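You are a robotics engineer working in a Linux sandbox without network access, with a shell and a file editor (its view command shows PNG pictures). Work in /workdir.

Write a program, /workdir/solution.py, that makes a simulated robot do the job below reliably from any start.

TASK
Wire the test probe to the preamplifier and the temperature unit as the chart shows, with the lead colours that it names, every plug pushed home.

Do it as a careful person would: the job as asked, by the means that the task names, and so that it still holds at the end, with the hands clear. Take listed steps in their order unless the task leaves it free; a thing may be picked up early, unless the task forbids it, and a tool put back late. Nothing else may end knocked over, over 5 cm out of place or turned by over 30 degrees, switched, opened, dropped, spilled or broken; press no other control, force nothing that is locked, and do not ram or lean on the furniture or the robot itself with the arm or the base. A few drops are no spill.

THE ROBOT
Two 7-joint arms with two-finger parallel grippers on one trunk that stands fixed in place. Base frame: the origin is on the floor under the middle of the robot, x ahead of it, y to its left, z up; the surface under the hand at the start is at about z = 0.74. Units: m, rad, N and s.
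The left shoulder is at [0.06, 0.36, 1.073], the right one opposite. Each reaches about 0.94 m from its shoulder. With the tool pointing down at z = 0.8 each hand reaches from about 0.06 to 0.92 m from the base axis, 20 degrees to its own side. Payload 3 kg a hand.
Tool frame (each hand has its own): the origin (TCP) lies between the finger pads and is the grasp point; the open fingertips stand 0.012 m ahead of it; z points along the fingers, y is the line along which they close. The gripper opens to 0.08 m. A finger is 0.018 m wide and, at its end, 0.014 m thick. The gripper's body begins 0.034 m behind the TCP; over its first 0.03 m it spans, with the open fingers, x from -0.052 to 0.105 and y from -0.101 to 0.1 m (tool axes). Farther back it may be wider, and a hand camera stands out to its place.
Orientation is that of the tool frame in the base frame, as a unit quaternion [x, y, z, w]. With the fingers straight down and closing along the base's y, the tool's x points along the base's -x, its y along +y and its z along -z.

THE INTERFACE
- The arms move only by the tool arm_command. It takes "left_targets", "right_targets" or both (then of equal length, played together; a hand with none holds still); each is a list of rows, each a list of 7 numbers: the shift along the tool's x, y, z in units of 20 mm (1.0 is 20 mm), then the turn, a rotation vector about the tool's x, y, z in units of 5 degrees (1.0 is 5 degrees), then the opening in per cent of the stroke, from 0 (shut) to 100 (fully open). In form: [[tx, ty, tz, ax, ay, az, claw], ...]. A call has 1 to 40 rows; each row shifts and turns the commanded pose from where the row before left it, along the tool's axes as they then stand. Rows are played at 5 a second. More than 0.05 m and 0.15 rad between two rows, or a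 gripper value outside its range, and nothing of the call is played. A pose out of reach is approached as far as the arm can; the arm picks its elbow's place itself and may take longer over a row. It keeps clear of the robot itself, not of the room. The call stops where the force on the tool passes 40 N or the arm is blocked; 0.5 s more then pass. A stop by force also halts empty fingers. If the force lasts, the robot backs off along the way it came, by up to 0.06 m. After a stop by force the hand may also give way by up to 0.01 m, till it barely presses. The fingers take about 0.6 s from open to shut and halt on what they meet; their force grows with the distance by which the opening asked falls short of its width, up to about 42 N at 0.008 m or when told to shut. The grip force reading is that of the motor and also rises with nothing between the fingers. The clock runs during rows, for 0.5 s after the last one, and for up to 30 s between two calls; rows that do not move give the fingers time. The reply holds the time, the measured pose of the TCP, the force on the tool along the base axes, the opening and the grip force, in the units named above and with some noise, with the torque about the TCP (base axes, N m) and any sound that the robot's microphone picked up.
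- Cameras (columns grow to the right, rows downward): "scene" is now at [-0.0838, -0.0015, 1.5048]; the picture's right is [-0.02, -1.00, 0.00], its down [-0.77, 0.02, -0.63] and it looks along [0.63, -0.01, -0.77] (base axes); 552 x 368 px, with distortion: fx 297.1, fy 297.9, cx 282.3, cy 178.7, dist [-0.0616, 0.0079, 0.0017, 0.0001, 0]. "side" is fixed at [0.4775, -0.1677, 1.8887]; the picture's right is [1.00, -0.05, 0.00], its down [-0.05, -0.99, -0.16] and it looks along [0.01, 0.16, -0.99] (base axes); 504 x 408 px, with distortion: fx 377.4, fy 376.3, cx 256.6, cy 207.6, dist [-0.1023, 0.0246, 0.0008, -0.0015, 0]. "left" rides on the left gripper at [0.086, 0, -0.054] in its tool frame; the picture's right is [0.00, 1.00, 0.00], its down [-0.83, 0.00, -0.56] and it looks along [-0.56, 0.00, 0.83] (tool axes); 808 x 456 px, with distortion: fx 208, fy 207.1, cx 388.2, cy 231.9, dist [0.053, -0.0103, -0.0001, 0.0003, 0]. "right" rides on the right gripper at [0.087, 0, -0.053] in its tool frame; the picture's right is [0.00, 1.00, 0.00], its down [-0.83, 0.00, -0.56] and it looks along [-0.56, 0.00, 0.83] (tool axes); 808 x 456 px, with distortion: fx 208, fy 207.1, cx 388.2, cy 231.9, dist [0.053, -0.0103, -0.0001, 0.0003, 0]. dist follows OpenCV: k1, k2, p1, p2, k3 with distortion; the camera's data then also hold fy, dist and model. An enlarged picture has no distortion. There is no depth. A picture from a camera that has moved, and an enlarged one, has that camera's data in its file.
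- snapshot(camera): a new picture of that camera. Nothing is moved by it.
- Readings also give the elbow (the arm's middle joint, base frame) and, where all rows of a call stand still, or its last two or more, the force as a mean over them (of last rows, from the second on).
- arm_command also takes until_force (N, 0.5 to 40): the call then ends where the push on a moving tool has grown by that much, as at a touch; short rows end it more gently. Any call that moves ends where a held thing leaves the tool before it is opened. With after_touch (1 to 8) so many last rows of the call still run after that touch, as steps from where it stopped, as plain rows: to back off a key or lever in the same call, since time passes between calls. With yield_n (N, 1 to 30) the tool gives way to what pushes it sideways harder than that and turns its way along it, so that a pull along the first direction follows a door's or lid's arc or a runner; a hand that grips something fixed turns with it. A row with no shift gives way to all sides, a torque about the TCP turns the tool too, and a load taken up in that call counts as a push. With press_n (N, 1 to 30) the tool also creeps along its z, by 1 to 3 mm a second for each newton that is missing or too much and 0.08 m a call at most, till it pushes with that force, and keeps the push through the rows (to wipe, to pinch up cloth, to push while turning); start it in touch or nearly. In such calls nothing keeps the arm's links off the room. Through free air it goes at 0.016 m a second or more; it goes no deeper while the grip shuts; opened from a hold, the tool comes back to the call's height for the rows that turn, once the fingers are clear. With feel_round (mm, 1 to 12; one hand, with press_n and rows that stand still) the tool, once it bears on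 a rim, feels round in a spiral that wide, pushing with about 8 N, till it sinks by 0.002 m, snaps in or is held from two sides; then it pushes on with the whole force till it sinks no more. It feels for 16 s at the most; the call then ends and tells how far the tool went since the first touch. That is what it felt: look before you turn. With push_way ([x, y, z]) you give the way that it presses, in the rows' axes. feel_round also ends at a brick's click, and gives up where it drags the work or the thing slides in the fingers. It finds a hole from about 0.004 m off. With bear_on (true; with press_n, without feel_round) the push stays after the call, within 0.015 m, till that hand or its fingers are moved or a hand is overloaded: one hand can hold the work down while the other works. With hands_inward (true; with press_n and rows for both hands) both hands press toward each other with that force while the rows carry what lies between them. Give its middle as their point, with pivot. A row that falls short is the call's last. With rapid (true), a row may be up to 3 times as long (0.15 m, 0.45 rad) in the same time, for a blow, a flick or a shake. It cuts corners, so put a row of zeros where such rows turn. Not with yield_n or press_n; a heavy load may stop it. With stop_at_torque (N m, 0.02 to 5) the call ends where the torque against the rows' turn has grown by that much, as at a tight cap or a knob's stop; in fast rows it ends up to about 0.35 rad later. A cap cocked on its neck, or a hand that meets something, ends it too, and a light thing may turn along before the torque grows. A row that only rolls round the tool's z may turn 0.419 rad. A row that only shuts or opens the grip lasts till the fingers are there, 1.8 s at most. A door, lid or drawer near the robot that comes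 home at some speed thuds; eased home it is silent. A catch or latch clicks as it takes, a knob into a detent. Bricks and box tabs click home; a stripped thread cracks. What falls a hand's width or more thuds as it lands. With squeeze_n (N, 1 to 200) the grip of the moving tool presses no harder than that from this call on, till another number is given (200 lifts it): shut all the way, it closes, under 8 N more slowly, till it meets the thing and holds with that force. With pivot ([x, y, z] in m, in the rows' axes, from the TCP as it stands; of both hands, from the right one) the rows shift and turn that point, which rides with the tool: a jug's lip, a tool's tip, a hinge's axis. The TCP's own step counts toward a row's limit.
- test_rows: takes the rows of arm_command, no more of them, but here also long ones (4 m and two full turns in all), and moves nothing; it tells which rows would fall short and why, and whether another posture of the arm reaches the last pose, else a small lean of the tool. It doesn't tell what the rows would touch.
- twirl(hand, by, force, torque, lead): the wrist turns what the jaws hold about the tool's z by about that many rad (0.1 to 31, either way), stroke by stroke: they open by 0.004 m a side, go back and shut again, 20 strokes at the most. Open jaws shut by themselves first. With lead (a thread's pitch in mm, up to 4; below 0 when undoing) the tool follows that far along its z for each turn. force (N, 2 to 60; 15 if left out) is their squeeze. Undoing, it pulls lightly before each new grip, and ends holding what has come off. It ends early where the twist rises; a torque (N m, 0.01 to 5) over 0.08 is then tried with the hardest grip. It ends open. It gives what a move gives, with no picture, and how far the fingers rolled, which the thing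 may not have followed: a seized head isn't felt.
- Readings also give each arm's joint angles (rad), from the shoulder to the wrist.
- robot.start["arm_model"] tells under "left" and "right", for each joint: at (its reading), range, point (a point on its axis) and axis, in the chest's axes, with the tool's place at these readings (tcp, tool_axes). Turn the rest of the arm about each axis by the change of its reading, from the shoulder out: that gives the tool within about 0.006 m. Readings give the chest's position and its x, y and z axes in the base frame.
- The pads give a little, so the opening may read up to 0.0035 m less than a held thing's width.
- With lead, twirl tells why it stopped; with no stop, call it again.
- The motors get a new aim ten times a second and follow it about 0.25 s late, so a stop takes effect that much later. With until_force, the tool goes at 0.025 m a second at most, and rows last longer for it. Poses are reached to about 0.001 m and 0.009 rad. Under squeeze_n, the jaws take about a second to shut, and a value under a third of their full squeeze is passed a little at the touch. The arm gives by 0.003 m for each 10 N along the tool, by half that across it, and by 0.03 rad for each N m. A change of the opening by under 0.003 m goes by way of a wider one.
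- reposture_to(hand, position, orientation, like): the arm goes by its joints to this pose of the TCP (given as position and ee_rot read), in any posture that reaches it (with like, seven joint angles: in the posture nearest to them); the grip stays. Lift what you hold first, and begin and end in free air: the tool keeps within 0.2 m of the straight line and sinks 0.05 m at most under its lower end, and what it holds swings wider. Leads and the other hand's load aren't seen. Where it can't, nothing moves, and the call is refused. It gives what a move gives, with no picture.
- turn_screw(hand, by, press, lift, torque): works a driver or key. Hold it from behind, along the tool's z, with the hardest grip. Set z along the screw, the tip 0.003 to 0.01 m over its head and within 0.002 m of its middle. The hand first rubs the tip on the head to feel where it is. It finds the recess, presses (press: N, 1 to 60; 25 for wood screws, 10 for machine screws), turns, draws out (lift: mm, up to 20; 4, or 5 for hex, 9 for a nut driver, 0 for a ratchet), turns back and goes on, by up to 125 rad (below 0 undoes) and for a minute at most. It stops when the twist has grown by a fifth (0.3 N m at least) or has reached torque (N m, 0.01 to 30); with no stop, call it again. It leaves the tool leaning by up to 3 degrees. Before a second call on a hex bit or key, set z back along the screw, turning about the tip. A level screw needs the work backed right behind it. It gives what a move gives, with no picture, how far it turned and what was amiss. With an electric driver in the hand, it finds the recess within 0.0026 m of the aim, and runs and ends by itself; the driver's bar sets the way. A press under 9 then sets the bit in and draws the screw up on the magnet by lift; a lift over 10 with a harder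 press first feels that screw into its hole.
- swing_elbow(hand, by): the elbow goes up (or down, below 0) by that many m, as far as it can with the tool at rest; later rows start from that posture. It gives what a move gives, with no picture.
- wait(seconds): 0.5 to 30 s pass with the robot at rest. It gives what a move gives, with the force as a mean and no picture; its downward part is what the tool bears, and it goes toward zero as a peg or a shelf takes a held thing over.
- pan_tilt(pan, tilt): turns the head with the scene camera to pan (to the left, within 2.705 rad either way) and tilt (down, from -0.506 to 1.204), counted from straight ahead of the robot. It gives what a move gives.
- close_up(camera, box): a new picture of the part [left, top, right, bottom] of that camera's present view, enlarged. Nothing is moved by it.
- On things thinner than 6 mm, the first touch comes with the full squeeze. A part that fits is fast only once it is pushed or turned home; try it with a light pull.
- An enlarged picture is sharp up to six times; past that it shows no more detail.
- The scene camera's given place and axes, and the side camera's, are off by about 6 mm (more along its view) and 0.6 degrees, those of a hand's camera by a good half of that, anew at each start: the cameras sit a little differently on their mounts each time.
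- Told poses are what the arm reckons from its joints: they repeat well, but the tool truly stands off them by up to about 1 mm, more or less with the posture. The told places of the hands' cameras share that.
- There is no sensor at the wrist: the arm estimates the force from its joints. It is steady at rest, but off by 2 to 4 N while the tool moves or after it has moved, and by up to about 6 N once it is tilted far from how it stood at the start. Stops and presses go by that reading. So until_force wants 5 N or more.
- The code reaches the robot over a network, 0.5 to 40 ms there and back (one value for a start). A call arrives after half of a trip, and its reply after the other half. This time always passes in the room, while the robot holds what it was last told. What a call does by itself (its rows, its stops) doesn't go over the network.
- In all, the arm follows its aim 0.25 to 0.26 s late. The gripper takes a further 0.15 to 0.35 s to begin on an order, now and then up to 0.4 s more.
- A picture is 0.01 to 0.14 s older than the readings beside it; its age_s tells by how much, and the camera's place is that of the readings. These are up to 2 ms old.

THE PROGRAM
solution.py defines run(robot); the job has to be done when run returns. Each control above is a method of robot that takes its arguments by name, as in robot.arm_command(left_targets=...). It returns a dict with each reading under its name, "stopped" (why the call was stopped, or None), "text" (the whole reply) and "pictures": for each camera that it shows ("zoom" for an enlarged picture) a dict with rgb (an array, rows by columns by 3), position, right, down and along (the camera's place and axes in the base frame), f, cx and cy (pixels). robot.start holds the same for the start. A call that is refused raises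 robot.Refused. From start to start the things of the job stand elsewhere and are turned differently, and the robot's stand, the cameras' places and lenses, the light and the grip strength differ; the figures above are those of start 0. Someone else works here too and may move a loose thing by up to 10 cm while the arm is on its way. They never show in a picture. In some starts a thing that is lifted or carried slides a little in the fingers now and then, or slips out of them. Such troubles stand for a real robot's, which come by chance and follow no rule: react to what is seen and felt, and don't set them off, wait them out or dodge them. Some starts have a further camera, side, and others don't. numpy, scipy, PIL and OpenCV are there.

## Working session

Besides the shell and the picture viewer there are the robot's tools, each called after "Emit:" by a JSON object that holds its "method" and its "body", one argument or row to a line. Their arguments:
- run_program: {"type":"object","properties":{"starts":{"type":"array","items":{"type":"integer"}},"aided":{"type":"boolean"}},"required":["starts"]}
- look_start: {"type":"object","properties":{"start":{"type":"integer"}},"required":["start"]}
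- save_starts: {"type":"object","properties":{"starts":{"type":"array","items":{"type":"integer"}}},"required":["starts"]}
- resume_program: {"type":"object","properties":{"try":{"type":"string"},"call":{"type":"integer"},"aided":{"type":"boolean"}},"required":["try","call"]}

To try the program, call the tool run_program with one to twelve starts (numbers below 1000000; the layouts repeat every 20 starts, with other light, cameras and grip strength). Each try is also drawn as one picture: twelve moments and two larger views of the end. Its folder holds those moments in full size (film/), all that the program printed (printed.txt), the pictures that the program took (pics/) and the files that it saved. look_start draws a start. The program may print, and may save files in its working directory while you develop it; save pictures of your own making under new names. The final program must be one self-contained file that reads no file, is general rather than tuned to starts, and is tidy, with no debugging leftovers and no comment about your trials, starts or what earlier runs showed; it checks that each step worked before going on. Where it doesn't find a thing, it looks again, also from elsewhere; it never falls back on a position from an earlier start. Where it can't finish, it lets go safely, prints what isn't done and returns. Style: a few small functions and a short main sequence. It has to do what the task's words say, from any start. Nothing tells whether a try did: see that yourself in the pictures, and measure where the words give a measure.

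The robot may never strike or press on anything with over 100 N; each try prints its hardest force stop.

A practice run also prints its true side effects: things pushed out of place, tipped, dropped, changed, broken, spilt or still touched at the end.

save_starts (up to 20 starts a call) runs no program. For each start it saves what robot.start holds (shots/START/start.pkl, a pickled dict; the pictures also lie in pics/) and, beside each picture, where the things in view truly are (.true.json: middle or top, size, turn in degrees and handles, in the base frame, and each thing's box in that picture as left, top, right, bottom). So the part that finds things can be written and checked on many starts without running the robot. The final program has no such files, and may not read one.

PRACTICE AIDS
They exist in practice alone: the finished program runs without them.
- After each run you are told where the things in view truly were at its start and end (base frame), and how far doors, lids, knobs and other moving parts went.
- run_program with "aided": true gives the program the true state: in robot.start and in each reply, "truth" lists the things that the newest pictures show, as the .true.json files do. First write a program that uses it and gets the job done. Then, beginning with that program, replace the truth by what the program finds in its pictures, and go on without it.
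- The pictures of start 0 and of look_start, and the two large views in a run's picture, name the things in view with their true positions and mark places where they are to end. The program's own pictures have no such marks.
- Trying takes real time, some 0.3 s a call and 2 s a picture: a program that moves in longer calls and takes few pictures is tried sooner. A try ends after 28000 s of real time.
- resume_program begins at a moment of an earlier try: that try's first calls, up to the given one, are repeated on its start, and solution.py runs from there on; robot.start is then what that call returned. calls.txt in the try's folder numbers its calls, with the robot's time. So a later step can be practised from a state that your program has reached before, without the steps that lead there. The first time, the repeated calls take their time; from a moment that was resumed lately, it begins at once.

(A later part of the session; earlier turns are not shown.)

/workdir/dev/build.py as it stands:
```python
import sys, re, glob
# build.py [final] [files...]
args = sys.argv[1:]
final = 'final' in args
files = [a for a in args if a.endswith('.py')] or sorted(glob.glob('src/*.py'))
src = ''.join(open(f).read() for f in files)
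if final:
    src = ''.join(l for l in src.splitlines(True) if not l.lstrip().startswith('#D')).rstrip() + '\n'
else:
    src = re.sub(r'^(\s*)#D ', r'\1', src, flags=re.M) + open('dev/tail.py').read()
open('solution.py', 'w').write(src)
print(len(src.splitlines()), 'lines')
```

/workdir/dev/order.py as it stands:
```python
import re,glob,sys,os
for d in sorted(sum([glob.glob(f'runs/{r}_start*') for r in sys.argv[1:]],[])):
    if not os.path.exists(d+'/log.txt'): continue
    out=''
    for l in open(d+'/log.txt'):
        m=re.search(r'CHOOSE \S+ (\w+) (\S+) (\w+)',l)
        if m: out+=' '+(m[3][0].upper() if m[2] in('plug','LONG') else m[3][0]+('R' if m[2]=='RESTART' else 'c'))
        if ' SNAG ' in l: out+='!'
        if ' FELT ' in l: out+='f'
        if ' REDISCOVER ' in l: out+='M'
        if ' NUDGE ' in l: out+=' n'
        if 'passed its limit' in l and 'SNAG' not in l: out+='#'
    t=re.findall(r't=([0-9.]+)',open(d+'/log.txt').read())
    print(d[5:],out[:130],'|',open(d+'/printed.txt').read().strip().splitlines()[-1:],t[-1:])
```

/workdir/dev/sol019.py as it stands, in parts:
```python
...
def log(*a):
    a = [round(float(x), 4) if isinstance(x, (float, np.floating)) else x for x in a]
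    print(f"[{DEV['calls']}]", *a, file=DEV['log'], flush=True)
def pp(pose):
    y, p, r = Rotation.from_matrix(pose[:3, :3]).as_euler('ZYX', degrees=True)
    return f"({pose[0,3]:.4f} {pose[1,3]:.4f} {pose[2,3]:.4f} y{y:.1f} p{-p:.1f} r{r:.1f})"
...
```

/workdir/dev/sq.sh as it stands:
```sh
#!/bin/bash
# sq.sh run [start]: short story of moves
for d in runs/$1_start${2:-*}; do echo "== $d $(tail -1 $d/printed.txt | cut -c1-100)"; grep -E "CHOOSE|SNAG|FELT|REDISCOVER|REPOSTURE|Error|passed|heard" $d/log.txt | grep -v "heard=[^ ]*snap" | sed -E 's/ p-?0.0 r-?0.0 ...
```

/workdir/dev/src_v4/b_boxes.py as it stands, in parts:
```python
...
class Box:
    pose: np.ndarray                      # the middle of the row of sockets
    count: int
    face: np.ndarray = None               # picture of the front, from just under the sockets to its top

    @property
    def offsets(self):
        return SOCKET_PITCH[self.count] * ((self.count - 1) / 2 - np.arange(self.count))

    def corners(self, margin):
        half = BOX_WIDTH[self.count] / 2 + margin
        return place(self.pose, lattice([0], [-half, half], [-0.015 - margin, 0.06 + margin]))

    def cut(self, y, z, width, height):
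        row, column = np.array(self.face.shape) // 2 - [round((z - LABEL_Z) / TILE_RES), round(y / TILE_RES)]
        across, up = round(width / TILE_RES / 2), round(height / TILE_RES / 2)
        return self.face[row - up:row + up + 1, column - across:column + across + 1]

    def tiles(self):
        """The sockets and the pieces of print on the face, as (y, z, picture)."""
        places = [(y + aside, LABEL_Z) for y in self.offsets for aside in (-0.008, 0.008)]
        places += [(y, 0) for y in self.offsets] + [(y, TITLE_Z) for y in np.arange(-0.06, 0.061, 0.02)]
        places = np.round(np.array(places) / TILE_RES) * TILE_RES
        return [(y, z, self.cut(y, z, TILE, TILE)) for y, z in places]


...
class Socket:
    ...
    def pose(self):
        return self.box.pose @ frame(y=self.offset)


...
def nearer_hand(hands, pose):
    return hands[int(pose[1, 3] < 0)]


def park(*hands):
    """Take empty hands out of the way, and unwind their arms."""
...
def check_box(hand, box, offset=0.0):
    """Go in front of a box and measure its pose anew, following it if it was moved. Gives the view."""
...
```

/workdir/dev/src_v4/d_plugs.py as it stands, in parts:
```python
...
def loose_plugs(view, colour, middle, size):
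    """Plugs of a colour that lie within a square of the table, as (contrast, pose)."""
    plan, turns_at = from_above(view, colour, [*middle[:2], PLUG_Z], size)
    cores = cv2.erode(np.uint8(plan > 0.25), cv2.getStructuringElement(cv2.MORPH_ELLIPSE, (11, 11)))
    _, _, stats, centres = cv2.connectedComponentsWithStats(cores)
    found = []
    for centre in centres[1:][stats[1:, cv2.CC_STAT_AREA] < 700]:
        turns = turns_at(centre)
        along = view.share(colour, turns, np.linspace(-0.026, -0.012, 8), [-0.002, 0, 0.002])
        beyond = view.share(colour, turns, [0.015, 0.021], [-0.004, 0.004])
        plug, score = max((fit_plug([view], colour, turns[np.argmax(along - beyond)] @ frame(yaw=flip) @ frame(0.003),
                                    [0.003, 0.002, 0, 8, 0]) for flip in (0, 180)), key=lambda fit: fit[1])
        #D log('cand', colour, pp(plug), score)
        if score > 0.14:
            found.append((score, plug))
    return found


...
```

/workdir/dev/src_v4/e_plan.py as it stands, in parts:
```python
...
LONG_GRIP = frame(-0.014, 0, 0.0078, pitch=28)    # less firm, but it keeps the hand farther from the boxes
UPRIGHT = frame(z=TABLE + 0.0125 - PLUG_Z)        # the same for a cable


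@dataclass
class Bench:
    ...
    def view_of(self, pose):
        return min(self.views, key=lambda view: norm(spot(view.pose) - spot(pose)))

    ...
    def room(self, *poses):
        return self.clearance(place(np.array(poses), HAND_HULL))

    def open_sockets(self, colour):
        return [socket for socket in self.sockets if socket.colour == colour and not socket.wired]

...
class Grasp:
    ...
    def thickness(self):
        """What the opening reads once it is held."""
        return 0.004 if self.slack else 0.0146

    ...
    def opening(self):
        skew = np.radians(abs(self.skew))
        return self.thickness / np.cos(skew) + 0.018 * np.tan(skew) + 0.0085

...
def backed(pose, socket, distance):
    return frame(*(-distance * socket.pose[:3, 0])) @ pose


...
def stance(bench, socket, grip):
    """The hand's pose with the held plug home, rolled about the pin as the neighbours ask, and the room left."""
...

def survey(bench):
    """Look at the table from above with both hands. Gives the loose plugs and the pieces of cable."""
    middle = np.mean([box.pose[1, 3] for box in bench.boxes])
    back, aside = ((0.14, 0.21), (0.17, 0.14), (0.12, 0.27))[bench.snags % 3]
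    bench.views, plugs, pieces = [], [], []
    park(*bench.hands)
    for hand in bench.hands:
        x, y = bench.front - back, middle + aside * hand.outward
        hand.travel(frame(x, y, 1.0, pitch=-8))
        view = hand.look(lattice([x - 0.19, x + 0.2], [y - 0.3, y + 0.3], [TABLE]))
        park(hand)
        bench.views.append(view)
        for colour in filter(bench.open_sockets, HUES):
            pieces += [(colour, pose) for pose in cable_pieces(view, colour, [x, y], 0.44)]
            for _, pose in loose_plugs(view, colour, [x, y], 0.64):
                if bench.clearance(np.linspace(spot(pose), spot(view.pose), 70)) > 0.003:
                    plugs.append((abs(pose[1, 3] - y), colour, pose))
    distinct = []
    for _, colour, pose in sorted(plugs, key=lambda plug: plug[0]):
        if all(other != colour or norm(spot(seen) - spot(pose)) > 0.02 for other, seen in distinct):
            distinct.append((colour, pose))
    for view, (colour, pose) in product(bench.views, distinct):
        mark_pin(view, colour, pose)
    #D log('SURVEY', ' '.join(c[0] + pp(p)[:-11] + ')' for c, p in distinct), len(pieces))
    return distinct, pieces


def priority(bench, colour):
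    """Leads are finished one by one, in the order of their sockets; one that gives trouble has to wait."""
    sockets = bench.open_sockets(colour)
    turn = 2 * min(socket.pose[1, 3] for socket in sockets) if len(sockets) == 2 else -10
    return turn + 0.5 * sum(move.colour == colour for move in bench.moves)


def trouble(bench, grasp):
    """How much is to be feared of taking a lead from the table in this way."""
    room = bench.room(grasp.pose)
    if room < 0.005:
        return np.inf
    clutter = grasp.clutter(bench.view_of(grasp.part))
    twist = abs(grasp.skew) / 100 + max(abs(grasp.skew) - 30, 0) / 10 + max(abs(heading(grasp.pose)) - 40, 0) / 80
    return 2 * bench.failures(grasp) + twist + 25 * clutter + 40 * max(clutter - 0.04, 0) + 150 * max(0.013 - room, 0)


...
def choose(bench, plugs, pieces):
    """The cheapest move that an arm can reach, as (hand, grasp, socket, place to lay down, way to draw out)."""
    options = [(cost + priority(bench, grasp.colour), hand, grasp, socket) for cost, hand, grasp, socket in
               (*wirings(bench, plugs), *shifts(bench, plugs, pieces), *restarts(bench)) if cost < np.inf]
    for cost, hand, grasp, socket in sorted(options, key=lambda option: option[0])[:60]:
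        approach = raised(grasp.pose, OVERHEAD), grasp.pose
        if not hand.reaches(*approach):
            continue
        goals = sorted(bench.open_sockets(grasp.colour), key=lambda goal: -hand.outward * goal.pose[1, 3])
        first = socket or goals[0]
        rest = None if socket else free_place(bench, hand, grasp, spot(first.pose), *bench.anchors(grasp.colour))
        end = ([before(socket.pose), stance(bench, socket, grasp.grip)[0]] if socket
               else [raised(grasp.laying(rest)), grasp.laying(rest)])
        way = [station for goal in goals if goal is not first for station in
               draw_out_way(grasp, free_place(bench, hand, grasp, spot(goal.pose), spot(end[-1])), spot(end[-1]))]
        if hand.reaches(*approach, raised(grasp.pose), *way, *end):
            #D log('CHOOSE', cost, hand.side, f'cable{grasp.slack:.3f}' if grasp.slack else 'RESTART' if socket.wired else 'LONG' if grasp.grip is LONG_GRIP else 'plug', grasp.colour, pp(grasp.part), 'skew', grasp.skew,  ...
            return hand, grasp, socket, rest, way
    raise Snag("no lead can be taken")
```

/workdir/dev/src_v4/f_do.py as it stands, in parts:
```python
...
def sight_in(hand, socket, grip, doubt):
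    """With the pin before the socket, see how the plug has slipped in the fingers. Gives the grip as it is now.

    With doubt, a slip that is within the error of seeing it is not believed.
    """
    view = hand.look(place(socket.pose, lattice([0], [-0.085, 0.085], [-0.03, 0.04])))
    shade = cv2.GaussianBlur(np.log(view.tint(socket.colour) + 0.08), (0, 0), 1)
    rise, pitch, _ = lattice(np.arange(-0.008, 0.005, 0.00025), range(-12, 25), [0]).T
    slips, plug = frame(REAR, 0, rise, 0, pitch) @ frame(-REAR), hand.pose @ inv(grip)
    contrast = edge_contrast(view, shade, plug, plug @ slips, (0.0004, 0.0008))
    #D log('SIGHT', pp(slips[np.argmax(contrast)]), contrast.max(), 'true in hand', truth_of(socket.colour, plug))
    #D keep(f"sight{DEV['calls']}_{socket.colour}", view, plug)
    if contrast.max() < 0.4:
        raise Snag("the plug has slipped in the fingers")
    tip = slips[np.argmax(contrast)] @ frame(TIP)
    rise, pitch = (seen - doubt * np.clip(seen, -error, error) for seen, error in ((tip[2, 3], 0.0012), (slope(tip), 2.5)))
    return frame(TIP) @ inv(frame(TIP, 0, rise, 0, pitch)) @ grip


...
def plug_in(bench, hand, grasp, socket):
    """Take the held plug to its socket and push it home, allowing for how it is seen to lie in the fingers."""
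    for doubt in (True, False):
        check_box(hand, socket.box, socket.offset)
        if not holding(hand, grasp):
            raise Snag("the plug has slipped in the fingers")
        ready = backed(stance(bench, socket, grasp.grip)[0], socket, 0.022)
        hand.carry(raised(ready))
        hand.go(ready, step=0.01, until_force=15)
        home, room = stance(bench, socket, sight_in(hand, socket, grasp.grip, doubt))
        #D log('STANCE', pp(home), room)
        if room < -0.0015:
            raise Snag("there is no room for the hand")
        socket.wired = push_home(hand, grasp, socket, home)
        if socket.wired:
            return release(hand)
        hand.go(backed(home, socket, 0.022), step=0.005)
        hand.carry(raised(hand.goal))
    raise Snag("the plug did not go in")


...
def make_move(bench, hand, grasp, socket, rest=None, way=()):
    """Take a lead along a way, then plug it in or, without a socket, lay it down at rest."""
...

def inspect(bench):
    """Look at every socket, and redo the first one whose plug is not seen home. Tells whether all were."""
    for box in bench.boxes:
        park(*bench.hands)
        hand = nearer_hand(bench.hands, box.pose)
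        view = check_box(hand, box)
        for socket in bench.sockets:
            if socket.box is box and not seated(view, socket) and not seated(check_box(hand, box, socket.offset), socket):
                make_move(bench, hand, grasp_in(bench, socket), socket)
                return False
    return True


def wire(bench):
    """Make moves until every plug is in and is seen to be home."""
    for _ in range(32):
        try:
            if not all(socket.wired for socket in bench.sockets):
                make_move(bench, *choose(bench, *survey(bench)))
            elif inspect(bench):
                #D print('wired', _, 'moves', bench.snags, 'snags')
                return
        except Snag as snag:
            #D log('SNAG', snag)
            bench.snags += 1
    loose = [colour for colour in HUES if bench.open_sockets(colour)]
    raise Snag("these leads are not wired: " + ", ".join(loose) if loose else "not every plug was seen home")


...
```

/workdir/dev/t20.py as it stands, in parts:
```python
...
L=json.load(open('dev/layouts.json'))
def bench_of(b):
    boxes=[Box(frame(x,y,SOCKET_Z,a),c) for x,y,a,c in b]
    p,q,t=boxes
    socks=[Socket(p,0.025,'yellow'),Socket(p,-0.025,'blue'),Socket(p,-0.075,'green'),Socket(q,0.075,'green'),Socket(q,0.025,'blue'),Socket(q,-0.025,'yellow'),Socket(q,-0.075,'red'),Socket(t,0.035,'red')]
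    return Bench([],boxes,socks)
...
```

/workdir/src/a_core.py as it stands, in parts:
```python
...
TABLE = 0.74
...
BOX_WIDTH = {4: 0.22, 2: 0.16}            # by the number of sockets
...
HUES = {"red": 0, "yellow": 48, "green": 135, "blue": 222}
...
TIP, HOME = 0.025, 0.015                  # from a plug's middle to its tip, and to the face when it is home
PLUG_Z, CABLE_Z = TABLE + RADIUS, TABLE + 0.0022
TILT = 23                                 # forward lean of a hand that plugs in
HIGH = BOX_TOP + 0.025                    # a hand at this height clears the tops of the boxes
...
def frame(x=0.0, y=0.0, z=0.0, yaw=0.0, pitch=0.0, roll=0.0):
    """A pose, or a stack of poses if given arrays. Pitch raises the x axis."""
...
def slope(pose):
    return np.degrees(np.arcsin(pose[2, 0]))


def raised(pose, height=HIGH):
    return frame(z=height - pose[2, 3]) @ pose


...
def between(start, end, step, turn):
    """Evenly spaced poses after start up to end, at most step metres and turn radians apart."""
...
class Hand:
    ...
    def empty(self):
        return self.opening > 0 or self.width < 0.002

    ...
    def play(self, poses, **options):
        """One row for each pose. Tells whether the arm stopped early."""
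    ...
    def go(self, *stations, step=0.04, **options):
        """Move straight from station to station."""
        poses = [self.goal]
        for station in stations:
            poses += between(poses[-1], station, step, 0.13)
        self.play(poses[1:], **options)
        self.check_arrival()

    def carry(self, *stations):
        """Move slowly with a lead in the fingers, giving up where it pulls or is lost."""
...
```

```bash
cd /workdir; python3 - <<'E'
from dev.sub import sub
sub('src/a_core.py',[("return self.opening > 0 or self.width < 0.002","return self.opening > 0 or self.width < 0.0015")])
sub('src/b_boxes.py',[("""    face: np.ndarray = None               # picture of the front, from just under the sockets to its top
""","""    face: np.ndarray = None               # picture of the front, from just under the sockets to its top
    nudges: int = 0
""")])
sub('src/d_plugs.py',[("""    cores = cv2.erode(np.uint8(plan > 0.25), cv2.getStructuringElement(cv2.MORPH_ELLIPSE, (11, 11)))
""","""    solid = np.uint8(cv2.GaussianBlur(plan, (0, 0), 1.2) > 0.25)
    cores = cv2.erode(solid, cv2.getStructuringElement(cv2.MORPH_ELLIPSE, (11, 11)))
"""),("if score > 0.14:","if score > 0.125:")])
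sub('src/e_plan.py',[("return 0.004 if self.slack else 0.0146","return 0.0032 if self.slack else 0.0146"),
("+ 0.018 * np.tan(skew) + 0.0085","+ 0.018 * np.tan(skew) + 0.009"),
('''def survey(bench):
    """Look at the table from above with both hands. Gives the loose plugs and the pieces of cable."""
    middle = np.mean([box.pose[1, 3] for box in bench.boxes])
    back, aside = ((0.14, 0.21), (0.17, 0.14), (0.12, 0.27))[bench.snags % 3]
''','''def look_down(bench, back, aside):
    """Look at the table from above with both hands. Gives the loose plugs and the pieces of cable."""
    middle = np.mean([box.pose[1, 3] for box in bench.boxes])
'''),
(('def priority(bench, colour):','def trouble('),'''def survey(bench):
    """What lies on the table; it is looked at again from elsewhere if a half-wired lead shows no loose plug."""
    for turn in range(2):
        plugs, pieces = look_down(bench, *LOOKOUTS[(bench.snags + turn) % len(LOOKOUTS)])
        if all(colour in dict(plugs) for colour in HUES if len(bench.open_sockets(colour)) == 1):
            break
    return plugs, pieces


def priority(bench, colour):
    """Leads are finished one by one: first any that other plugs would shut in, then in the order of their sockets.

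    One that gives trouble has to wait.
    """
    sockets = bench.open_sockets(colour)
    turn = 0.5 * sum(move.colour == colour for move in bench.moves)
    if len(sockets) < 2:
        return turn - 10
    full = replace(bench, sockets=[replace(other, wired=other.colour != colour) for other in bench.sockets])
    shut_in = any(stance(full, socket, LONG_GRIP)[1] < 0.003 for socket in sockets)
    return turn + 2 * min(socket.pose[1, 3] for socket in sockets) - 0.6 * shut_in


def trouble('''),
("""    options = [(cost + priority(bench, grasp.colour), hand""","""    turns = {colour: priority(bench, colour) for colour in HUES}
    options = [(cost + turns[grasp.colour], hand"""),
("""UPRIGHT = frame(z=TABLE + 0.0125 - PLUG_Z)        # the same for a cable
""","""UPRIGHT = frame(z=TABLE + 0.0125 - PLUG_Z)        # the same for a cable
LOOKOUTS = (0.14, 0.21), (0.17, 0.14), (0.12, 0.27)   # over the table: how far from the boxes, and how far aside
""")])
sub('src/f_do.py',[("    return frame(TIP) @ inv(frame(TIP, 0, rise, 0, pitch)) @ grip","    return frame(TIP) @ inv(frame(TIP, 0, rise, 0, min(pitch, slope(grip) - LEAST_TILT))) @ grip"),
('''def inspect(bench):''','''def nudge(bench, socket):
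    """Turn a socket's box by a few degrees, by pushing the far end of its face with shut fingers."""
    box, hand = socket.box, nearer_hand(bench.hands, socket.box.pose)
    box.nudges += 1
    park(*bench.hands)
    check_box(hand, box)
    ready = box.pose @ frame(-0.025, -np.sign(socket.offset) * (BOX_WIDTH[box.count] / 2 - 0.022), 0.02, pitch=TILT)
    if bench.room(ready) > 0.005:
        hand.opening = 0
        hand.go(raised(ready))
        hand.go(ready, step=0.01, until_force=15)
        hand.play(between(ready, backed(ready, socket, -0.028), 0.003, 1), until_force=30)
        hand.go(ready, raised(ready), step=0.02)
        #D was = box.pose
        check_box(hand, box)
        #D log('NUDGE', pp(was), pp(box.pose), stance(bench, socket, LONG_GRIP)[1])


def make_room(bench):
    """Nudge any box that stands so close to the next that the hand cannot get to one of its sockets."""
    bare = replace(bench, sockets=[])
    for socket in bench.sockets:
        while not socket.wired and socket.box.nudges < 3 and stance(bare, socket, LONG_GRIP)[1] < 0.003:
            nudge(bench, socket)


def inspect(bench):'''),
("""                make_move(bench, *choose""","""                make_room(bench)
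                make_move(bench, *choose"""),
("        if room < -0.0015:","        if room < -0.001:")])
sub('src/a_core.py',[("TILT = 23                                 # forward lean of a hand that plugs in","TILT, LEAST_TILT = 23, 17                 # forward lean of a hand that plugs in; with less it meets the box")])
E
python3 dev/build.py; cat > dev/t27.py <<'E'
import sys; sys.path.insert(0,'dev')
from t20 import *
from t22 import D, view_of
for n in sorted(L,key=int):
    b=bench_of(L[n]); t=time.time()
    print(n,{c:round(priority(b,c),2) for c in HUES},[round(stance(replace(b,sockets=[]),s,LONG_GRIP)[1]*1000) for s in b.sockets],round(time.time()-t,2))
S.log=lambda *a:None
for e in D:
    if (e[0],e[1]) in (('019_start12',54),('022_start23',508),('022_start23',410),('022_start23',408),('022_start23',412)):
        print(e[0],e[1],[(round(s,2),pp(p)) for s,p in loose_plugs(view_of(e),'green',e[7][:2],0.64)])
E
python3 dev/t27.py
```

```text
1300 linesTraceback (most recent call last):
  File "/workdir/dev/t27.py", line 2, in <module>
    from t20 import *
  File "/workdir/dev/t20.py", line 2, in <module>
    from t2 import *
  File "/workdir/dev/t2.py", line 2, in <module>
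    import solution as S
  File "/workdir/solution.py", line 852
    def trouble(def trouble(bench, grasp):
                ^^^
SyntaxError: invalid syntax
```

```bash
cd /workdir; sed -i 's/def trouble(def trouble(/def trouble(/' src/e_plan.py; python3 dev/build.py; python3 dev/t27.py
```

```text
1300 lines
0 {'red': np.float64(-0.54), 'yellow': np.float64(-0.24), 'green': np.float64(-0.04), 'blue': np.float64(-0.14)} [8, 8, 7, 8, 8, 8, 8, 6] 1.79
1 {'red': np.float64(-0.36), 'yellow': np.float64(-0.02), 'green': np.float64(0.18), 'blue': np.float64(0.08)} [8, 8, 8, 8, 8, 8, 8, 8] 1.78
2 {'red': np.float64(-0.43), 'yellow': np.float64(-0.07), 'green': np.float64(0.13), 'blue': np.float64(0.03)} [8, 8, 8, 8, 8, 8, 8, 8] 1.77
3 {'red': np.float64(-0.23), 'yellow': np.float64(0.11), 'green': np.float64(0.31), 'blue': np.float64(0.21)} [8, 8, 8, 8, 8, 8, 8, 8] 1.91
4 {'red': np.float64(-0.58), 'yellow': np.float64(-0.22), 'green': np.float64(-0.62), 'blue': np.float64(-0.12)} [8, 8, 8, 7, 8, 8, 8, 8] 1.81
5 {'red': np.float64(-0.36), 'yellow': np.float64(-0.02), 'green': np.float64(0.18), 'blue': np.float64(0.08)} [8, 8, 8, 8, 8, 8, 8, 5] 1.84
6 {'red': np.float64(-0.33), 'yellow': np.float64(-0.01), 'green': np.float64(-0.42), 'blue': np.float64(0.09)} [8, 8, 8, 6, 8, 8, 8, 5] 1.94
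7 {'red': np.float64(-0.33), 'yellow': np.float64(-0.03), 'green': np.float64(0.17), 'blue': np.float64(0.07)} [8, 8, 8, 8, 8, 8, 8, 6] 1.82
8 {'red': np.float64(-0.44), 'yellow': np.float64(-0.11), 'green': np.float64(0.09), 'blue': np.float64(-0.01)} [8, 8, 8, 8, 8, 8, 8, 5] 1.79
9 {'red': np.float64(-0.64), 'yellow': np.float64(-0.29), 'green': np.float64(-0.09), 'blue': np.float64(-0.19)} [8, 8, 8, 8, 8, 8, 8, 8] 1.87
10 {'red': np.float64(-0.52), 'yellow': np.float64(-0.22), 'green': np.float64(-0.02), 'blue': np.float64(-0.12)} [8, 8, 8, 6, 8, 8, 8, 5] 1.76
11 {'red': np.float64(-0.31), 'yellow': np.float64(0.02), 'green': np.float64(-0.38), 'blue': np.float64(0.12)} [8, 8, 5, 8, 8, 8, 8, 7] 1.63
12 {'red': np.float64(-0.26), 'yellow': np.float64(0.05), 'green': np.float64(0.25), 'blue': np.float64(0.15)} [8, 8, 8, 8, 8, 8, 8, 8] 1.81
13 {'red': np.float64(-0.43), 'yellow': np.float64(-0.12), 'green': np.float64(0.08), 'blue': np.float64(-0.02)} [8, 8, 8, 8, 8, 8, 8, 8] 1.78
14 {'red': np.float64(-0.62), 'yellow': np.float64(-0.33), 'green': np.float64(-0.73), 'blue': np.float64(-0.23)} [8, 8, 6, 8, 8, 8, 8, 5] 1.61
15 {'red': np.float64(-1.22), 'yellow': np.float64(-0.34), 'green': np.float64(-0.14), 'blue': np.float64(-0.24)} [8, 8, 8, 8, 8, 8, 8, -3] 1.77
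16 {'red': np.float64(-0.64), 'yellow': np.float64(-0.31), 'green': np.float64(-0.11), 'blue': np.float64(-0.21)} [8, 8, 8, 7, 8, 8, 8, 8] 1.87
17 {'red': np.float64(-0.44), 'yellow': np.float64(-0.1), 'green': np.float64(-0.5), 'blue': np.float64(-0.0)} [8, 8, 8, 6, 8, 8, 8, 8] 1.81
18 {'red': np.float64(-0.64), 'yellow': np.float64(-0.32), 'green': np.float64(-0.12), 'blue': np.float64(-0.22)} [8, 8, 8, 8, 8, 8, 8, 5] 1.79
19 {'red': np.float64(-1.24), 'yellow': np.float64(-0.34), 'green': np.float64(-0.14), 'blue': np.float64(-0.24)} [8, 8, 8, 8, 8, 8, 8, 2] 1.83
019_start12 54 [(np.float32(0.23), '(0.5826 -0.0299 0.7480 y-7.2 p-0.0 r0.0)'), (np.float32(0.22), '(0.5680 -0.1473 0.7480 y-5.8 p-0.0 r0.0)')]
022_start23 410 [(np.float32(0.21), '(0.5874 0.2411 0.7480 y3.0 p-0.0 r0.0)'), (np.float32(0.19), '(0.4565 0.1816 0.7480 y-2.2 p-0.0 r0.0)')]
022_start23 508 [(np.float32(0.2), '(0.5871 0.2415 0.7480 y0.5 p-0.0 r0.0)')]
```

```bash
cd /workdir; python3 - <<'E'
from dev.sub import sub
sub('src/f_do.py',[("""        ready = backed(stance(bench, socket, grasp.grip)[0], socket, 0.022)
        hand.carry(raised(ready))
        hand.go(ready, step=0.01, until_force=15)
""","""        home, planned = stance(bench, socket, grasp.grip)
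        ready = backed(home, socket, 0.022)
        hand.carry(raised(ready))
        hand.go(frame(z=0.008) @ ready, step=0.01, until_force=15)
        hand.go(ready, step=0.002, until_force=15)
"""),("        if room < -0.001:","        if room < min(planned, 0) - 0.001:")])
E
python3 dev/build.py
```

```text
1302 lines
```

Emit:
{"method": "run_program", "body": {
  "starts": [35,23,39,31,26,34,24,25],
  "aided": true
}}

```text
start 35: the program ran to its end; ended at 1165 s after 666 calls; force stops 5, the hardest at 40 N; side effects: none; picture: runs/023_start35/film.png
truly, at the start (base frame, m): blue lead middle [0.311, 0.163, 0.743]; blue plug middle [0.452, 0.199, 0.748], turned -102.0 degrees; blue plug middle [0.424, 0.071, 0.748], turned -102.0 degrees; red lead middle [0.366, -0.012, 0.743]; red plug middle [0.497, 0.051, 0.748], turned -91.0 degrees; red plug middle [0.495, -0.081, 0.748], turned -91.0 degrees; yellow lead middle [0.344, -0.228, 0.743]; yellow plug middle [0.468, -0.151, 0.748], turned -85.0 degrees; yellow plug middle [0.479, -0.283, 0.748], turned -85.0 degrees; green lead middle [0.318, -0.478, 0.743]; green plug middle [0.391, -0.352, 0.748], turned -57.0 degrees; green plug middle [0.463, -0.463, 0.748], turned -57.0 degrees; temperature unit middle [0.673, -0.383, 0.793], turned -125.0 degrees; wiring chart middle [0.834, 0.152, 0.903], turned -90.0 degrees; preamplifier middle [0.64, 0.104, 0.793], turned -92.0 degrees; test probe middle [0.643, -0.141, 0.88], turned -86.0 degrees
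truly, at the end (base frame, m): blue lead middle [0.437, -0.038, 0.767]; blue plug middle [0.558, -0.123, 0.785], turned 96.0 degrees; blue plug middle [0.549, 0.081, 0.785], turned -91.0 degrees; red lead middle [0.483, -0.232, 0.761]; red plug middle [0.619, -0.309, 0.785], turned -122.0 degrees; red plug middle [0.566, -0.223, 0.785], turned -85.0 degrees; yellow lead middle [0.477, -0.02, 0.775]; yellow plug middle [0.562, -0.173, 0.785], turned -86.0 degrees; yellow plug middle [0.55, 0.13, 0.785], turned -90.0 degrees; green lead middle [0.425, -0.031, 0.76]; green plug middle [0.547, 0.031, 0.785], turned -92.0 degrees; green plug middle [0.554, -0.073, 0.785], turned -85.0 degrees; temperature unit middle [0.677, -0.387, 0.793], turned -122.0 degrees
wired 10 moves 1 snags

start 23: the program ran to its end; ended at 834 s after 498 calls; force stops 0; side effects: none; picture: runs/023_start23/film.png
truly, at the start (base frame, m): blue lead middle [0.341, 0.323, 0.743]; blue plug middle [0.436, 0.433, 0.748], turned -68.0 degrees; blue plug middle [0.486, 0.311, 0.748], turned -68.0 degrees; red lead middle [0.301, 0.009, 0.743]; red plug middle [0.406, 0.112, 0.748], turned -73.0 degrees; red plug middle [0.443, -0.014, 0.748], turned -75.0 degrees; yellow lead middle [0.401, -0.001, 0.744]; yellow plug middle [0.517, 0.086, 0.748], turned -81.0 degrees; yellow plug middle [0.54, -0.044, 0.748], turned -80.0 degrees; green lead middle [0.324, -0.237, 0.743]; green plug middle [0.412, -0.121, 0.748], turned -64.0 degrees; green plug middle [0.47, -0.24, 0.748], turned -64.0 degrees; preamplifier middle [0.651, 0.335, 0.793], turned -88.0 degrees; temperature unit middle [0.658, -0.146, 0.793], turned -89.0 degrees; test probe middle [0.658, 0.083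, 0.88], turned -89.0 degrees; wiring chart middle [0.846, 0.325, 0.903], turned -90.0 degrees
truly, at the end (base frame, m): blue lead middle [0.449, 0.187, 0.757]; blue plug middle [0.573, 0.107, 0.785], turned 91.0 degrees; blue plug middle [0.561, 0.308, 0.785], turned -88.0 degrees; red lead middle [0.444, -0.048, 0.757]; red plug middle [0.573, 0.007, 0.784], turned -90.0 degrees; red plug middle [0.567, -0.113, 0.784], turned -89.0 degrees; yellow lead middle [0.458, 0.208, 0.763]; yellow plug middle [0.56, 0.358, 0.785], turned -88.0 degrees; yellow plug middle [0.572, 0.057, 0.785], turned -91.0 degrees; green lead middle [0.454, 0.217, 0.775]; green plug middle [0.563, 0.258, 0.785], turned 92.0 degrees; green plug middle [0.572, 0.157, 0.785], turned -89.0 degrees; preamplifier middle [0.651, 0.335, 0.793], turned -88.0 degrees
wired 8 moves 0 snags

start 39: the program ran to its end; ended at 2177 s after 1240 calls; force stops 3, the hardest at 40 N; side effects: none; picture: runs/023_start39/film.png
truly, at the start (base frame, m): blue lead middle [0.398, 0.217, 0.743]; blue plug middle [0.542, 0.204, 0.748], turned -122.0 degrees; blue plug middle [0.473, 0.093, 0.748], turned -122.0 degrees; red lead middle [0.464, -0.009, 0.744]; red plug middle [0.575, 0.073, 0.748], turned -83.0 degrees; red plug middle [0.609, -0.052, 0.748], turned -82.0 degrees; yellow lead middle [0.493, -0.143, 0.745]; yellow plug middle [0.633, -0.147, 0.748], turned -122.0 degrees; yellow plug middle [0.578, -0.269, 0.748], turned -120.0 degrees; green lead middle [0.478, -0.44, 0.743]; green plug middle [0.575, -0.332, 0.748], turned -69.0 degrees; green plug middle [0.623, -0.455, 0.748], turned -69.0 degrees; preamplifier middle [0.741, 0.111, 0.793], turned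 -83.0 degrees; temperature unit middle [0.797, -0.382, 0.793], turned -113.0 degrees
truly, at the end (base frame, m): blue lead middle [0.59, -0.063, 0.764]; blue plug middle [0.694, -0.126, 0.785], turned -90.0 degrees; blue plug middle [0.654, 0.075, 0.785], turned -82.0 degrees; red lead middle [0.608, -0.227, 0.759]; red plug middle [0.728, -0.317, 0.784], turned 79.0 degrees; red plug middle [0.695, -0.227, 0.785], turned -88.0 degrees; yellow lead middle [0.565, -0.04, 0.76]; yellow plug middle [0.648, 0.124, 0.785], turned -81.0 degrees; yellow plug middle [0.694, -0.176, 0.785], turned -90.0 degrees; green lead middle [0.561, -0.041, 0.775]; green plug middle [0.693, -0.075, 0.785], turned -91.0 degrees; green plug middle [0.66, 0.025, 0.785], turned 96.0 degrees
wired 27 moves 13 snags

start 31: the program ran to its end; ended at 1470 s after 3195 calls; force stops 0; side effects: none; picture: runs/023_start31/film.png
truly, at the start (base frame, m): blue lead middle [0.478, 0.135, 0.744]; blue plug middle [0.549, 0.246, 0.748], turned -69.0 degrees; blue plug middle [0.638, 0.136, 0.748], turned -65.0 degrees; red lead middle [0.471, 0.123, 0.743]; red plug middle [0.599, 0.189, 0.748], turned -89.0 degrees; red plug middle [0.601, 0.057, 0.748], turned -89.0 degrees; yellow lead middle [0.508, -0.047, 0.743]; yellow plug middle [0.649, -0.01, 0.748], turned -102.0 degrees; yellow plug middle [0.62, -0.139, 0.748], turned -102.0 degrees; green lead middle [0.438, -0.239, 0.742]; green plug middle [0.572, -0.184, 0.748], turned -94.0 degrees; green plug middle [0.562, -0.314, 0.748], turned -94.0 degrees; temperature unit middle [0.822, -0.191, 0.793], turned -90.0 degrees; test probe middle [0.779, 0.031, 0.88], turned -90.0 degrees; preamplifier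 middle [0.8, 0.296, 0.793], turned -80.0 degrees
truly, at the end (base frame, m): blue lead middle [0.575, 0.089, 0.768]; blue plug middle [0.713, 0.258, 0.785], turned -79.0 degrees; blue plug middle [0.612, -0.049, 0.786], turned -46.0 degrees; red lead middle [0.527, -0.012, 0.753]; red plug middle [0.59, -0.111, 0.758], turned -140.0 degrees; red plug middle [0.612, -0.082, 0.748], turned -108.0 degrees; yellow lead middle [0.606, 0.095, 0.786]; yellow plug middle [0.705, 0.303, 0.785], turned 112.0 degrees; yellow plug middle [0.645, -0.082, 0.785], turned -55.0 degrees; green lead middle [0.544, -0.389, 0.745]; green plug middle [0.428, -0.358, 0.748], turned -105.0 degrees; green plug middle [0.587, -0.261, 0.748], turned 144.0 degrees
Not done: these leads are not wired: red

start 26: the program ran to its end; ended at 910 s after 546 calls; force stops 0; side effects: none; picture: runs/023_start26/film.png
truly, at the start (base frame, m): blue lead middle [0.379, 0.308, 0.743]; blue plug middle [0.49, 0.402, 0.748], turned -77.0 degrees; blue plug middle [0.52, 0.274, 0.748], turned -77.0 degrees; red lead middle [0.382, 0.103, 0.743]; red plug middle [0.501, 0.187, 0.748], turned -82.0 degrees; red plug middle [0.52, 0.056, 0.748], turned -82.0 degrees; yellow lead middle [0.324, 0.011, 0.744]; yellow plug middle [0.439, 0.099, 0.748], turned -78.0 degrees; yellow plug middle [0.464, -0.029, 0.748], turned -79.0 degrees; green lead middle [0.306, -0.263, 0.743]; green plug middle [0.42, -0.174, 0.748], turned -79.0 degrees; green plug middle [0.446, -0.303, 0.748], turned -79.0 degrees; temperature unit middle [0.698, -0.225, 0.793], turned -109.0 degrees; test probe middle [0.651, 0.013, 0.88], turned -94.0 degrees; preamplifier middle [0.639, 0.277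, 0.793], turned -89.0 degrees; wiring chart middle [0.844, 0.294, 0.903], turned -91.0 degrees
truly, at the end (base frame, m): blue lead middle [0.437, 0.148, 0.758]; blue plug middle [0.55, 0.25, 0.785], turned -89.0 degrees; blue plug middle [0.568, 0.044, 0.785], turned -94.0 degrees; red lead middle [0.47, -0.109, 0.757]; red plug middle [0.561, -0.056, 0.784], turned -95.0 degrees; red plug middle [0.624, -0.162, 0.785], turned -109.0 degrees; yellow lead middle [0.451, 0.146, 0.758]; yellow plug middle [0.549, 0.3, 0.784], turned -88.0 degrees; yellow plug middle [0.564, -0.006, 0.785], turned -94.0 degrees; green lead middle [0.433, 0.152, 0.761]; green plug middle [0.55, 0.201, 0.785], turned -90.0 degrees; green plug middle [0.571, 0.094, 0.785], turned -94.0 degrees; preamplifier middle [0.64, 0.277, 0.793], turned -89.0 degrees
wired 9 moves 0 snags

start 34: the program ran to its end; ended at 929 s after 526 calls; force stops 0; side effects: none; picture: runs/023_start34/film.png
truly, at the start (base frame, m): blue lead middle [0.372, 0.184, 0.743]; blue plug middle [0.5, 0.254, 0.748], turned -88.0 degrees; blue plug middle [0.504, 0.122, 0.748], turned -88.0 degrees; red lead middle [0.394, 0.029, 0.743]; red plug middle [0.54, 0.022, 0.748], turned -119.0 degrees; red plug middle [0.475, -0.093, 0.748], turned -119.0 degrees; yellow lead middle [0.421, -0.184, 0.743]; yellow plug middle [0.554, -0.124, 0.748], turned -93.0 degrees; yellow plug middle [0.547, -0.256, 0.748], turned -93.0 degrees; green lead middle [0.454, -0.389, 0.743]; green plug middle [0.597, -0.362, 0.748], turned -106.0 degrees; green plug middle [0.561, -0.489, 0.748], turned -106.0 degrees; temperature unit middle [0.722, -0.349, 0.793], turned -91.0 degrees; test probe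 middle [0.677, -0.139, 0.88], turned -90.0 degrees; preamplifier middle [0.696, 0.12, 0.793], turned -87.0 degrees
truly, at the end (base frame, m): blue lead middle [0.478, 0.0, 0.767]; blue plug middle [0.591, -0.115, 0.784], turned -90.0 degrees; blue plug middle [0.607, 0.09, 0.785], turned 94.0 degrees; red lead middle [0.49, -0.286, 0.76]; red plug middle [0.592, -0.215, 0.785], turned -89.0 degrees; red plug middle [0.632, -0.312, 0.785], turned -91.0 degrees; yellow lead middle [0.491, -0.012, 0.762]; yellow plug middle [0.604, 0.14, 0.785], turned -86.0 degrees; yellow plug middle [0.592, -0.165, 0.785], turned -90.0 degrees; green lead middle [0.474, -0.013, 0.756]; green plug middle [0.609, 0.04, 0.784], turned -87.0 degrees; green plug middle [0.591, -0.065, 0.785], turned -89.0 degrees; temperature unit middle [0.722, -0.349, 0.793], turned -91.0 degrees
wired 9 moves 0 snags

start 24: the program ran to its end; ended at 879 s after 544 calls; force stops 0; side effects: none; picture: runs/023_start24/film.png
truly, at the start (base frame, m): blue lead middle [0.38, 0.239, 0.743]; blue plug middle [0.504, 0.314, 0.748], turned -86.0 degrees; blue plug middle [0.514, 0.183, 0.748], turned -86.0 degrees; red lead middle [0.408, -0.072, 0.743]; red plug middle [0.535, -0.002, 0.748], turned -88.0 degrees; red plug middle [0.54, -0.134, 0.748], turned -88.0 degrees; yellow lead middle [0.391, -0.161, 0.744]; yellow plug middle [0.513, -0.081, 0.748], turned -83.0 degrees; yellow plug middle [0.527, -0.212, 0.748], turned -84.0 degrees; green lead middle [0.342, -0.339, 0.743]; green plug middle [0.483, -0.302, 0.748], turned -102.0 degrees; green plug middle [0.455, -0.431, 0.748], turned -102.0 degrees; preamplifier middle [0.646, 0.173, 0.793], turned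 -95.0 degrees; wiring chart middle [0.844, 0.148, 0.903], turned -89.0 degrees; test probe middle [0.655, -0.085, 0.88], turned -90.0 degrees; temperature unit middle [0.646, -0.33, 0.793], turned -95.0 degrees
truly, at the end (base frame, m): blue lead middle [0.443, 0.048, 0.756]; blue plug middle [0.554, 0.156, 0.785], turned -95.0 degrees; blue plug middle [0.57, -0.06, 0.785], turned -90.0 degrees; red lead middle [0.437, -0.216, 0.759]; red plug middle [0.569, -0.16, 0.785], turned -90.0 degrees; red plug middle [0.559, -0.287, 0.785], turned -95.0 degrees; yellow lead middle [0.463, 0.049, 0.762]; yellow plug middle [0.559, 0.206, 0.785], turned -95.0 degrees; yellow plug middle [0.57, -0.11, 0.785], turned -90.0 degrees; green lead middle [0.432, 0.039, 0.77]; green plug middle [0.57, -0.01, 0.785], turned 90.0 degrees; green plug middle [0.549, 0.106, 0.784], turned -95.0 degrees; temperature unit middle [0.646, -0.33, 0.793], turned -95.0 degrees
wired 9 moves 0 snags

start 25: the program ran to its end; ended at 813 s after 504 calls; force stops 0; side effects: none; picture: runs/023_start25/film.png
truly, at the start (base frame, m): blue lead middle [0.413, 0.264, 0.743]; blue plug middle [0.505, 0.377, 0.748], turned -66.0 degrees; blue plug middle [0.558, 0.256, 0.748], turned -66.0 degrees; red lead middle [0.378, 0.07, 0.743]; red plug middle [0.469, 0.163, 0.748], turned -80.0 degrees; red plug middle [0.538, 0.036, 0.748], turned -81.0 degrees; yellow lead middle [0.389, 0.066, 0.744]; yellow plug middle [0.533, 0.082, 0.748], turned -110.0 degrees; yellow plug middle [0.489, -0.042, 0.748], turned -111.0 degrees; green lead middle [0.391, -0.22, 0.743]; green plug middle [0.523, -0.158, 0.748], turned -92.0 degrees; green plug middle [0.519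, -0.29, 0.748], turned -92.0 degrees; temperature unit middle [0.716, -0.231, 0.793], turned -104.0 degrees; test probe middle [0.68, 0.017, 0.88], turned -88.0 degrees; preamplifier middle [0.691, 0.264, 0.793], turned -93.0 degrees
truly, at the end (base frame, m): blue lead middle [0.476, 0.143, 0.758]; blue plug middle [0.599, 0.244, 0.785], turned -93.0 degrees; blue plug middle [0.593, 0.039, 0.785], turned -88.0 degrees; red lead middle [0.492, -0.125, 0.759]; red plug middle [0.597, -0.061, 0.785], turned -88.0 degrees; red plug middle [0.637, -0.175, 0.785], turned -104.0 degrees; yellow lead middle [0.494, 0.144, 0.759]; yellow plug middle [0.602, 0.293, 0.785], turned -92.0 degrees; yellow plug middle [0.595, -0.011, 0.785], turned -89.0 degrees; green lead middle [0.467, 0.139, 0.776]; green plug middle [0.591, 0.089, 0.785], turned 92.0 degrees; green plug middle [0.597, 0.194, 0.785], turned -93.0 degrees; preamplifier middle [0.691, 0.264, 0.793], turned -93.0 degrees
wired 8 moves 0 snags
```

```bash
cd /workdir; python3 dev/order.py 023; dev/sq.sh 023 31 | grep -v REPO | head -50; grep -E "NUDGE" runs/023*/log.txt
```

```text
023_start23  R R B B Y Y G G | ['wired 8 moves 0 snags'] ['833.8']
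023_start24  R R B B yc Y Y G G | ['wired 9 moves 0 snags'] ['878.7']
023_start25  R R Y Y B B G G | ['wired 8 moves 0 snags'] ['813.0']
023_start26  R R Y Y B B gc G G | ['wired 9 moves 0 snags'] ['909.8']
023_start31  G G Y Y B B R! R! R!!! R!!! R!!! R!!! R!!! R!!! R!!! R! R! R! | ['Not done: these leads are not wired: red'] ['1469.8']
023_start34  G G Y Y B B rc R R | ['wired 9 moves 0 snags'] ['929.1']
023_start35 # n# n# n R R B B G G Y##! Y yR Y | ['wired 10 moves 1 snags'] ['1164.7']
023_start39 # n# n R R B bc B! bc B G G Y yR! Y yR! Y yc! yR#! Y Y! Y! Y! Y! yc! Y! yc! yc! yR Yf | ['wired 27 moves 13 snags'] ['2177.2']
== runs/023_start31 Not done: these leads are not wired: red
[58] CHOOSE 0.236 left LONG green (0.569 -0.183 y-4.1) (0.737 0.210)
[115] CHOOSE -8.652 left plug green (0.510 -0.043 y-66.3) skew 15 (0.708 0.107)
[165] CHOOSE 0.606 right plug yellow (0.618 -0.138 y-12.3) (0.707 0.007)
[220] CHOOSE -8.308 left plug yellow (0.470 -0.079 y-98.0) skew 30 (0.720 0.308)
[271] CHOOSE 0.616 left plug blue (0.546 0.247 y21.8) (0.728 0.259)
[329] CHOOSE -8.798 left plug blue (0.483 0.106 y-54.8) (0.708 0.057)
[405] CHOOSE 4.059 right LONG red (0.598 0.058 y-0.5) skew -15 clutter 0.080 (0.746 -0.156)
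[411] SNAG another lead is in the way of the fingers
[427] CHOOSE 4.572 right plug red (0.598 0.058 y4.8) skew -15 clutter 0.049 (0.707 -0.042)
[433] SNAG another lead is in the way of the fingers
[525] CHOOSE 8.657 right LONG red (0.598 0.058 y0.6) skew -15 clutter 0.074 (0.746 -0.156)
[531] SNAG the plug is no longer there
[663] SNAG no lead can be taken
[793] SNAG no lead can be taken
[888] CHOOSE 10.923 right LONG red (0.597 0.213 y12.9) skew -15 clutter 0.151 (0.746 -0.156)
[894] SNAG another lead is in the way of the fingers
[1026] SNAG no lead can be taken
[1156] SNAG no lead can be taken
[1254] CHOOSE 11.858 right LONG red (0.598 0.058 y0.6) skew -15 clutter 0.077 (0.746 -0.156)
[1260] SNAG the plug is no longer there
[1392] SNAG no lead can be taken
[1522] SNAG no lead can be taken
[1630] CHOOSE 14.358 right LONG red (0.598 0.058 y0.1) skew -15 clutter 0.077 (0.746 -0.156)
[1636] SNAG the plug is no longer there
[1768] SNAG no lead can be taken
[1898] SNAG no lead can be taken
[1999] CHOOSE 15.220 right LONG red (0.597 0.213 y12.9) skew -15 clutter 0.163 (0.746 -0.156)
[2005] SNAG another lead is in the way of the fingers
[2137] SNAG no lead can be taken
[2267] SNAG no lead can be taken
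[2380] CHOOSE 17.129 right LONG red (0.597 0.213 y12.6) skew -15 clutter 0.154 (0.746 -0.156)
[2386] SNAG another lead is in the way of the fingers
[2518] SNAG no lead can be taken
[2648] SNAG no lead can be taken
[2750] CHOOSE 18.26 right LONG red (0.598 0.058 y0.5) skew -15 clutter 0.083 (0.746 -0.156)
[2756] SNAG the plug is no longer there
[2888] SNAG no lead can be taken
[3018] SNAG no lead can be taken
[3133] CHOOSE 20.323 right LONG red (0.597 0.213 y13.0) skew -15 clutter 0.157 (0.746 -0.156)
[3148]    t=1408.2 r (0.552 -0.013 0.872 y-0.1 p28.1 r0.3) w=0.014  heard=pop
[3153] SNAG the right arm did not arrive (stopped in row 3 (right hand): force
[3155]    t=1423.1 r (0.419 -0.429 1.097 y0.2 p0.3 r0.7) w=0.08  heard=pop, thud, thud
[3167] CHOOSE 5.887 right plug red (0.591 -0.109 y-85.8) (0.707 -0.042)
[3173] SNAG another lead is in the way of the fingers
[3187] CHOOSE 8.417 right plug red (0.592 -0.112 y-88.1) (0.707 -0.042)
[3193] SNAG another lead is in the way of the fingers
runs/023_start35/log.txt:[56] NUDGE (0.6136 -0.3396 0.7846 y-35.3 p-0.0 r0.0) (0.6135 -0.3427 0.7846 y-33.9 p-0.0 r0.0) -0.0033
runs/023_start35/log.txt:[68] NUDGE (0.6131 -0.3425 0.7844 y-34.0 p-0.0 r0.0) (0.6141 -0.3457 0.7847 y-32.7 p-0.0 r0.0) -0.0028
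runs/023_start35/log.txt:[80] NUDGE (0.6142 -0.3453 0.7851 y-32.7 p-0.0 r0.0) (0.6143 -0.3476 0.7843 y-31.6 p-0.0 r0.0) -0.0021
runs/023_start39/log.txt:[56] NUDGE (0.7285 -0.3514 0.7847 y-23.3 p-0.0 r0.0) (0.7288 -0.3536 0.7848 y-22.6 p-0.0 r0.0) 0.0028
runs/023_start39/log.txt:[68] NUDGE (0.7294 -0.3536 0.7849 y-22.6 p-0.0 r0.0) (0.7301 -0.3555 0.7847 y-21.7 p-0.0 r0.0) 0.0034
```

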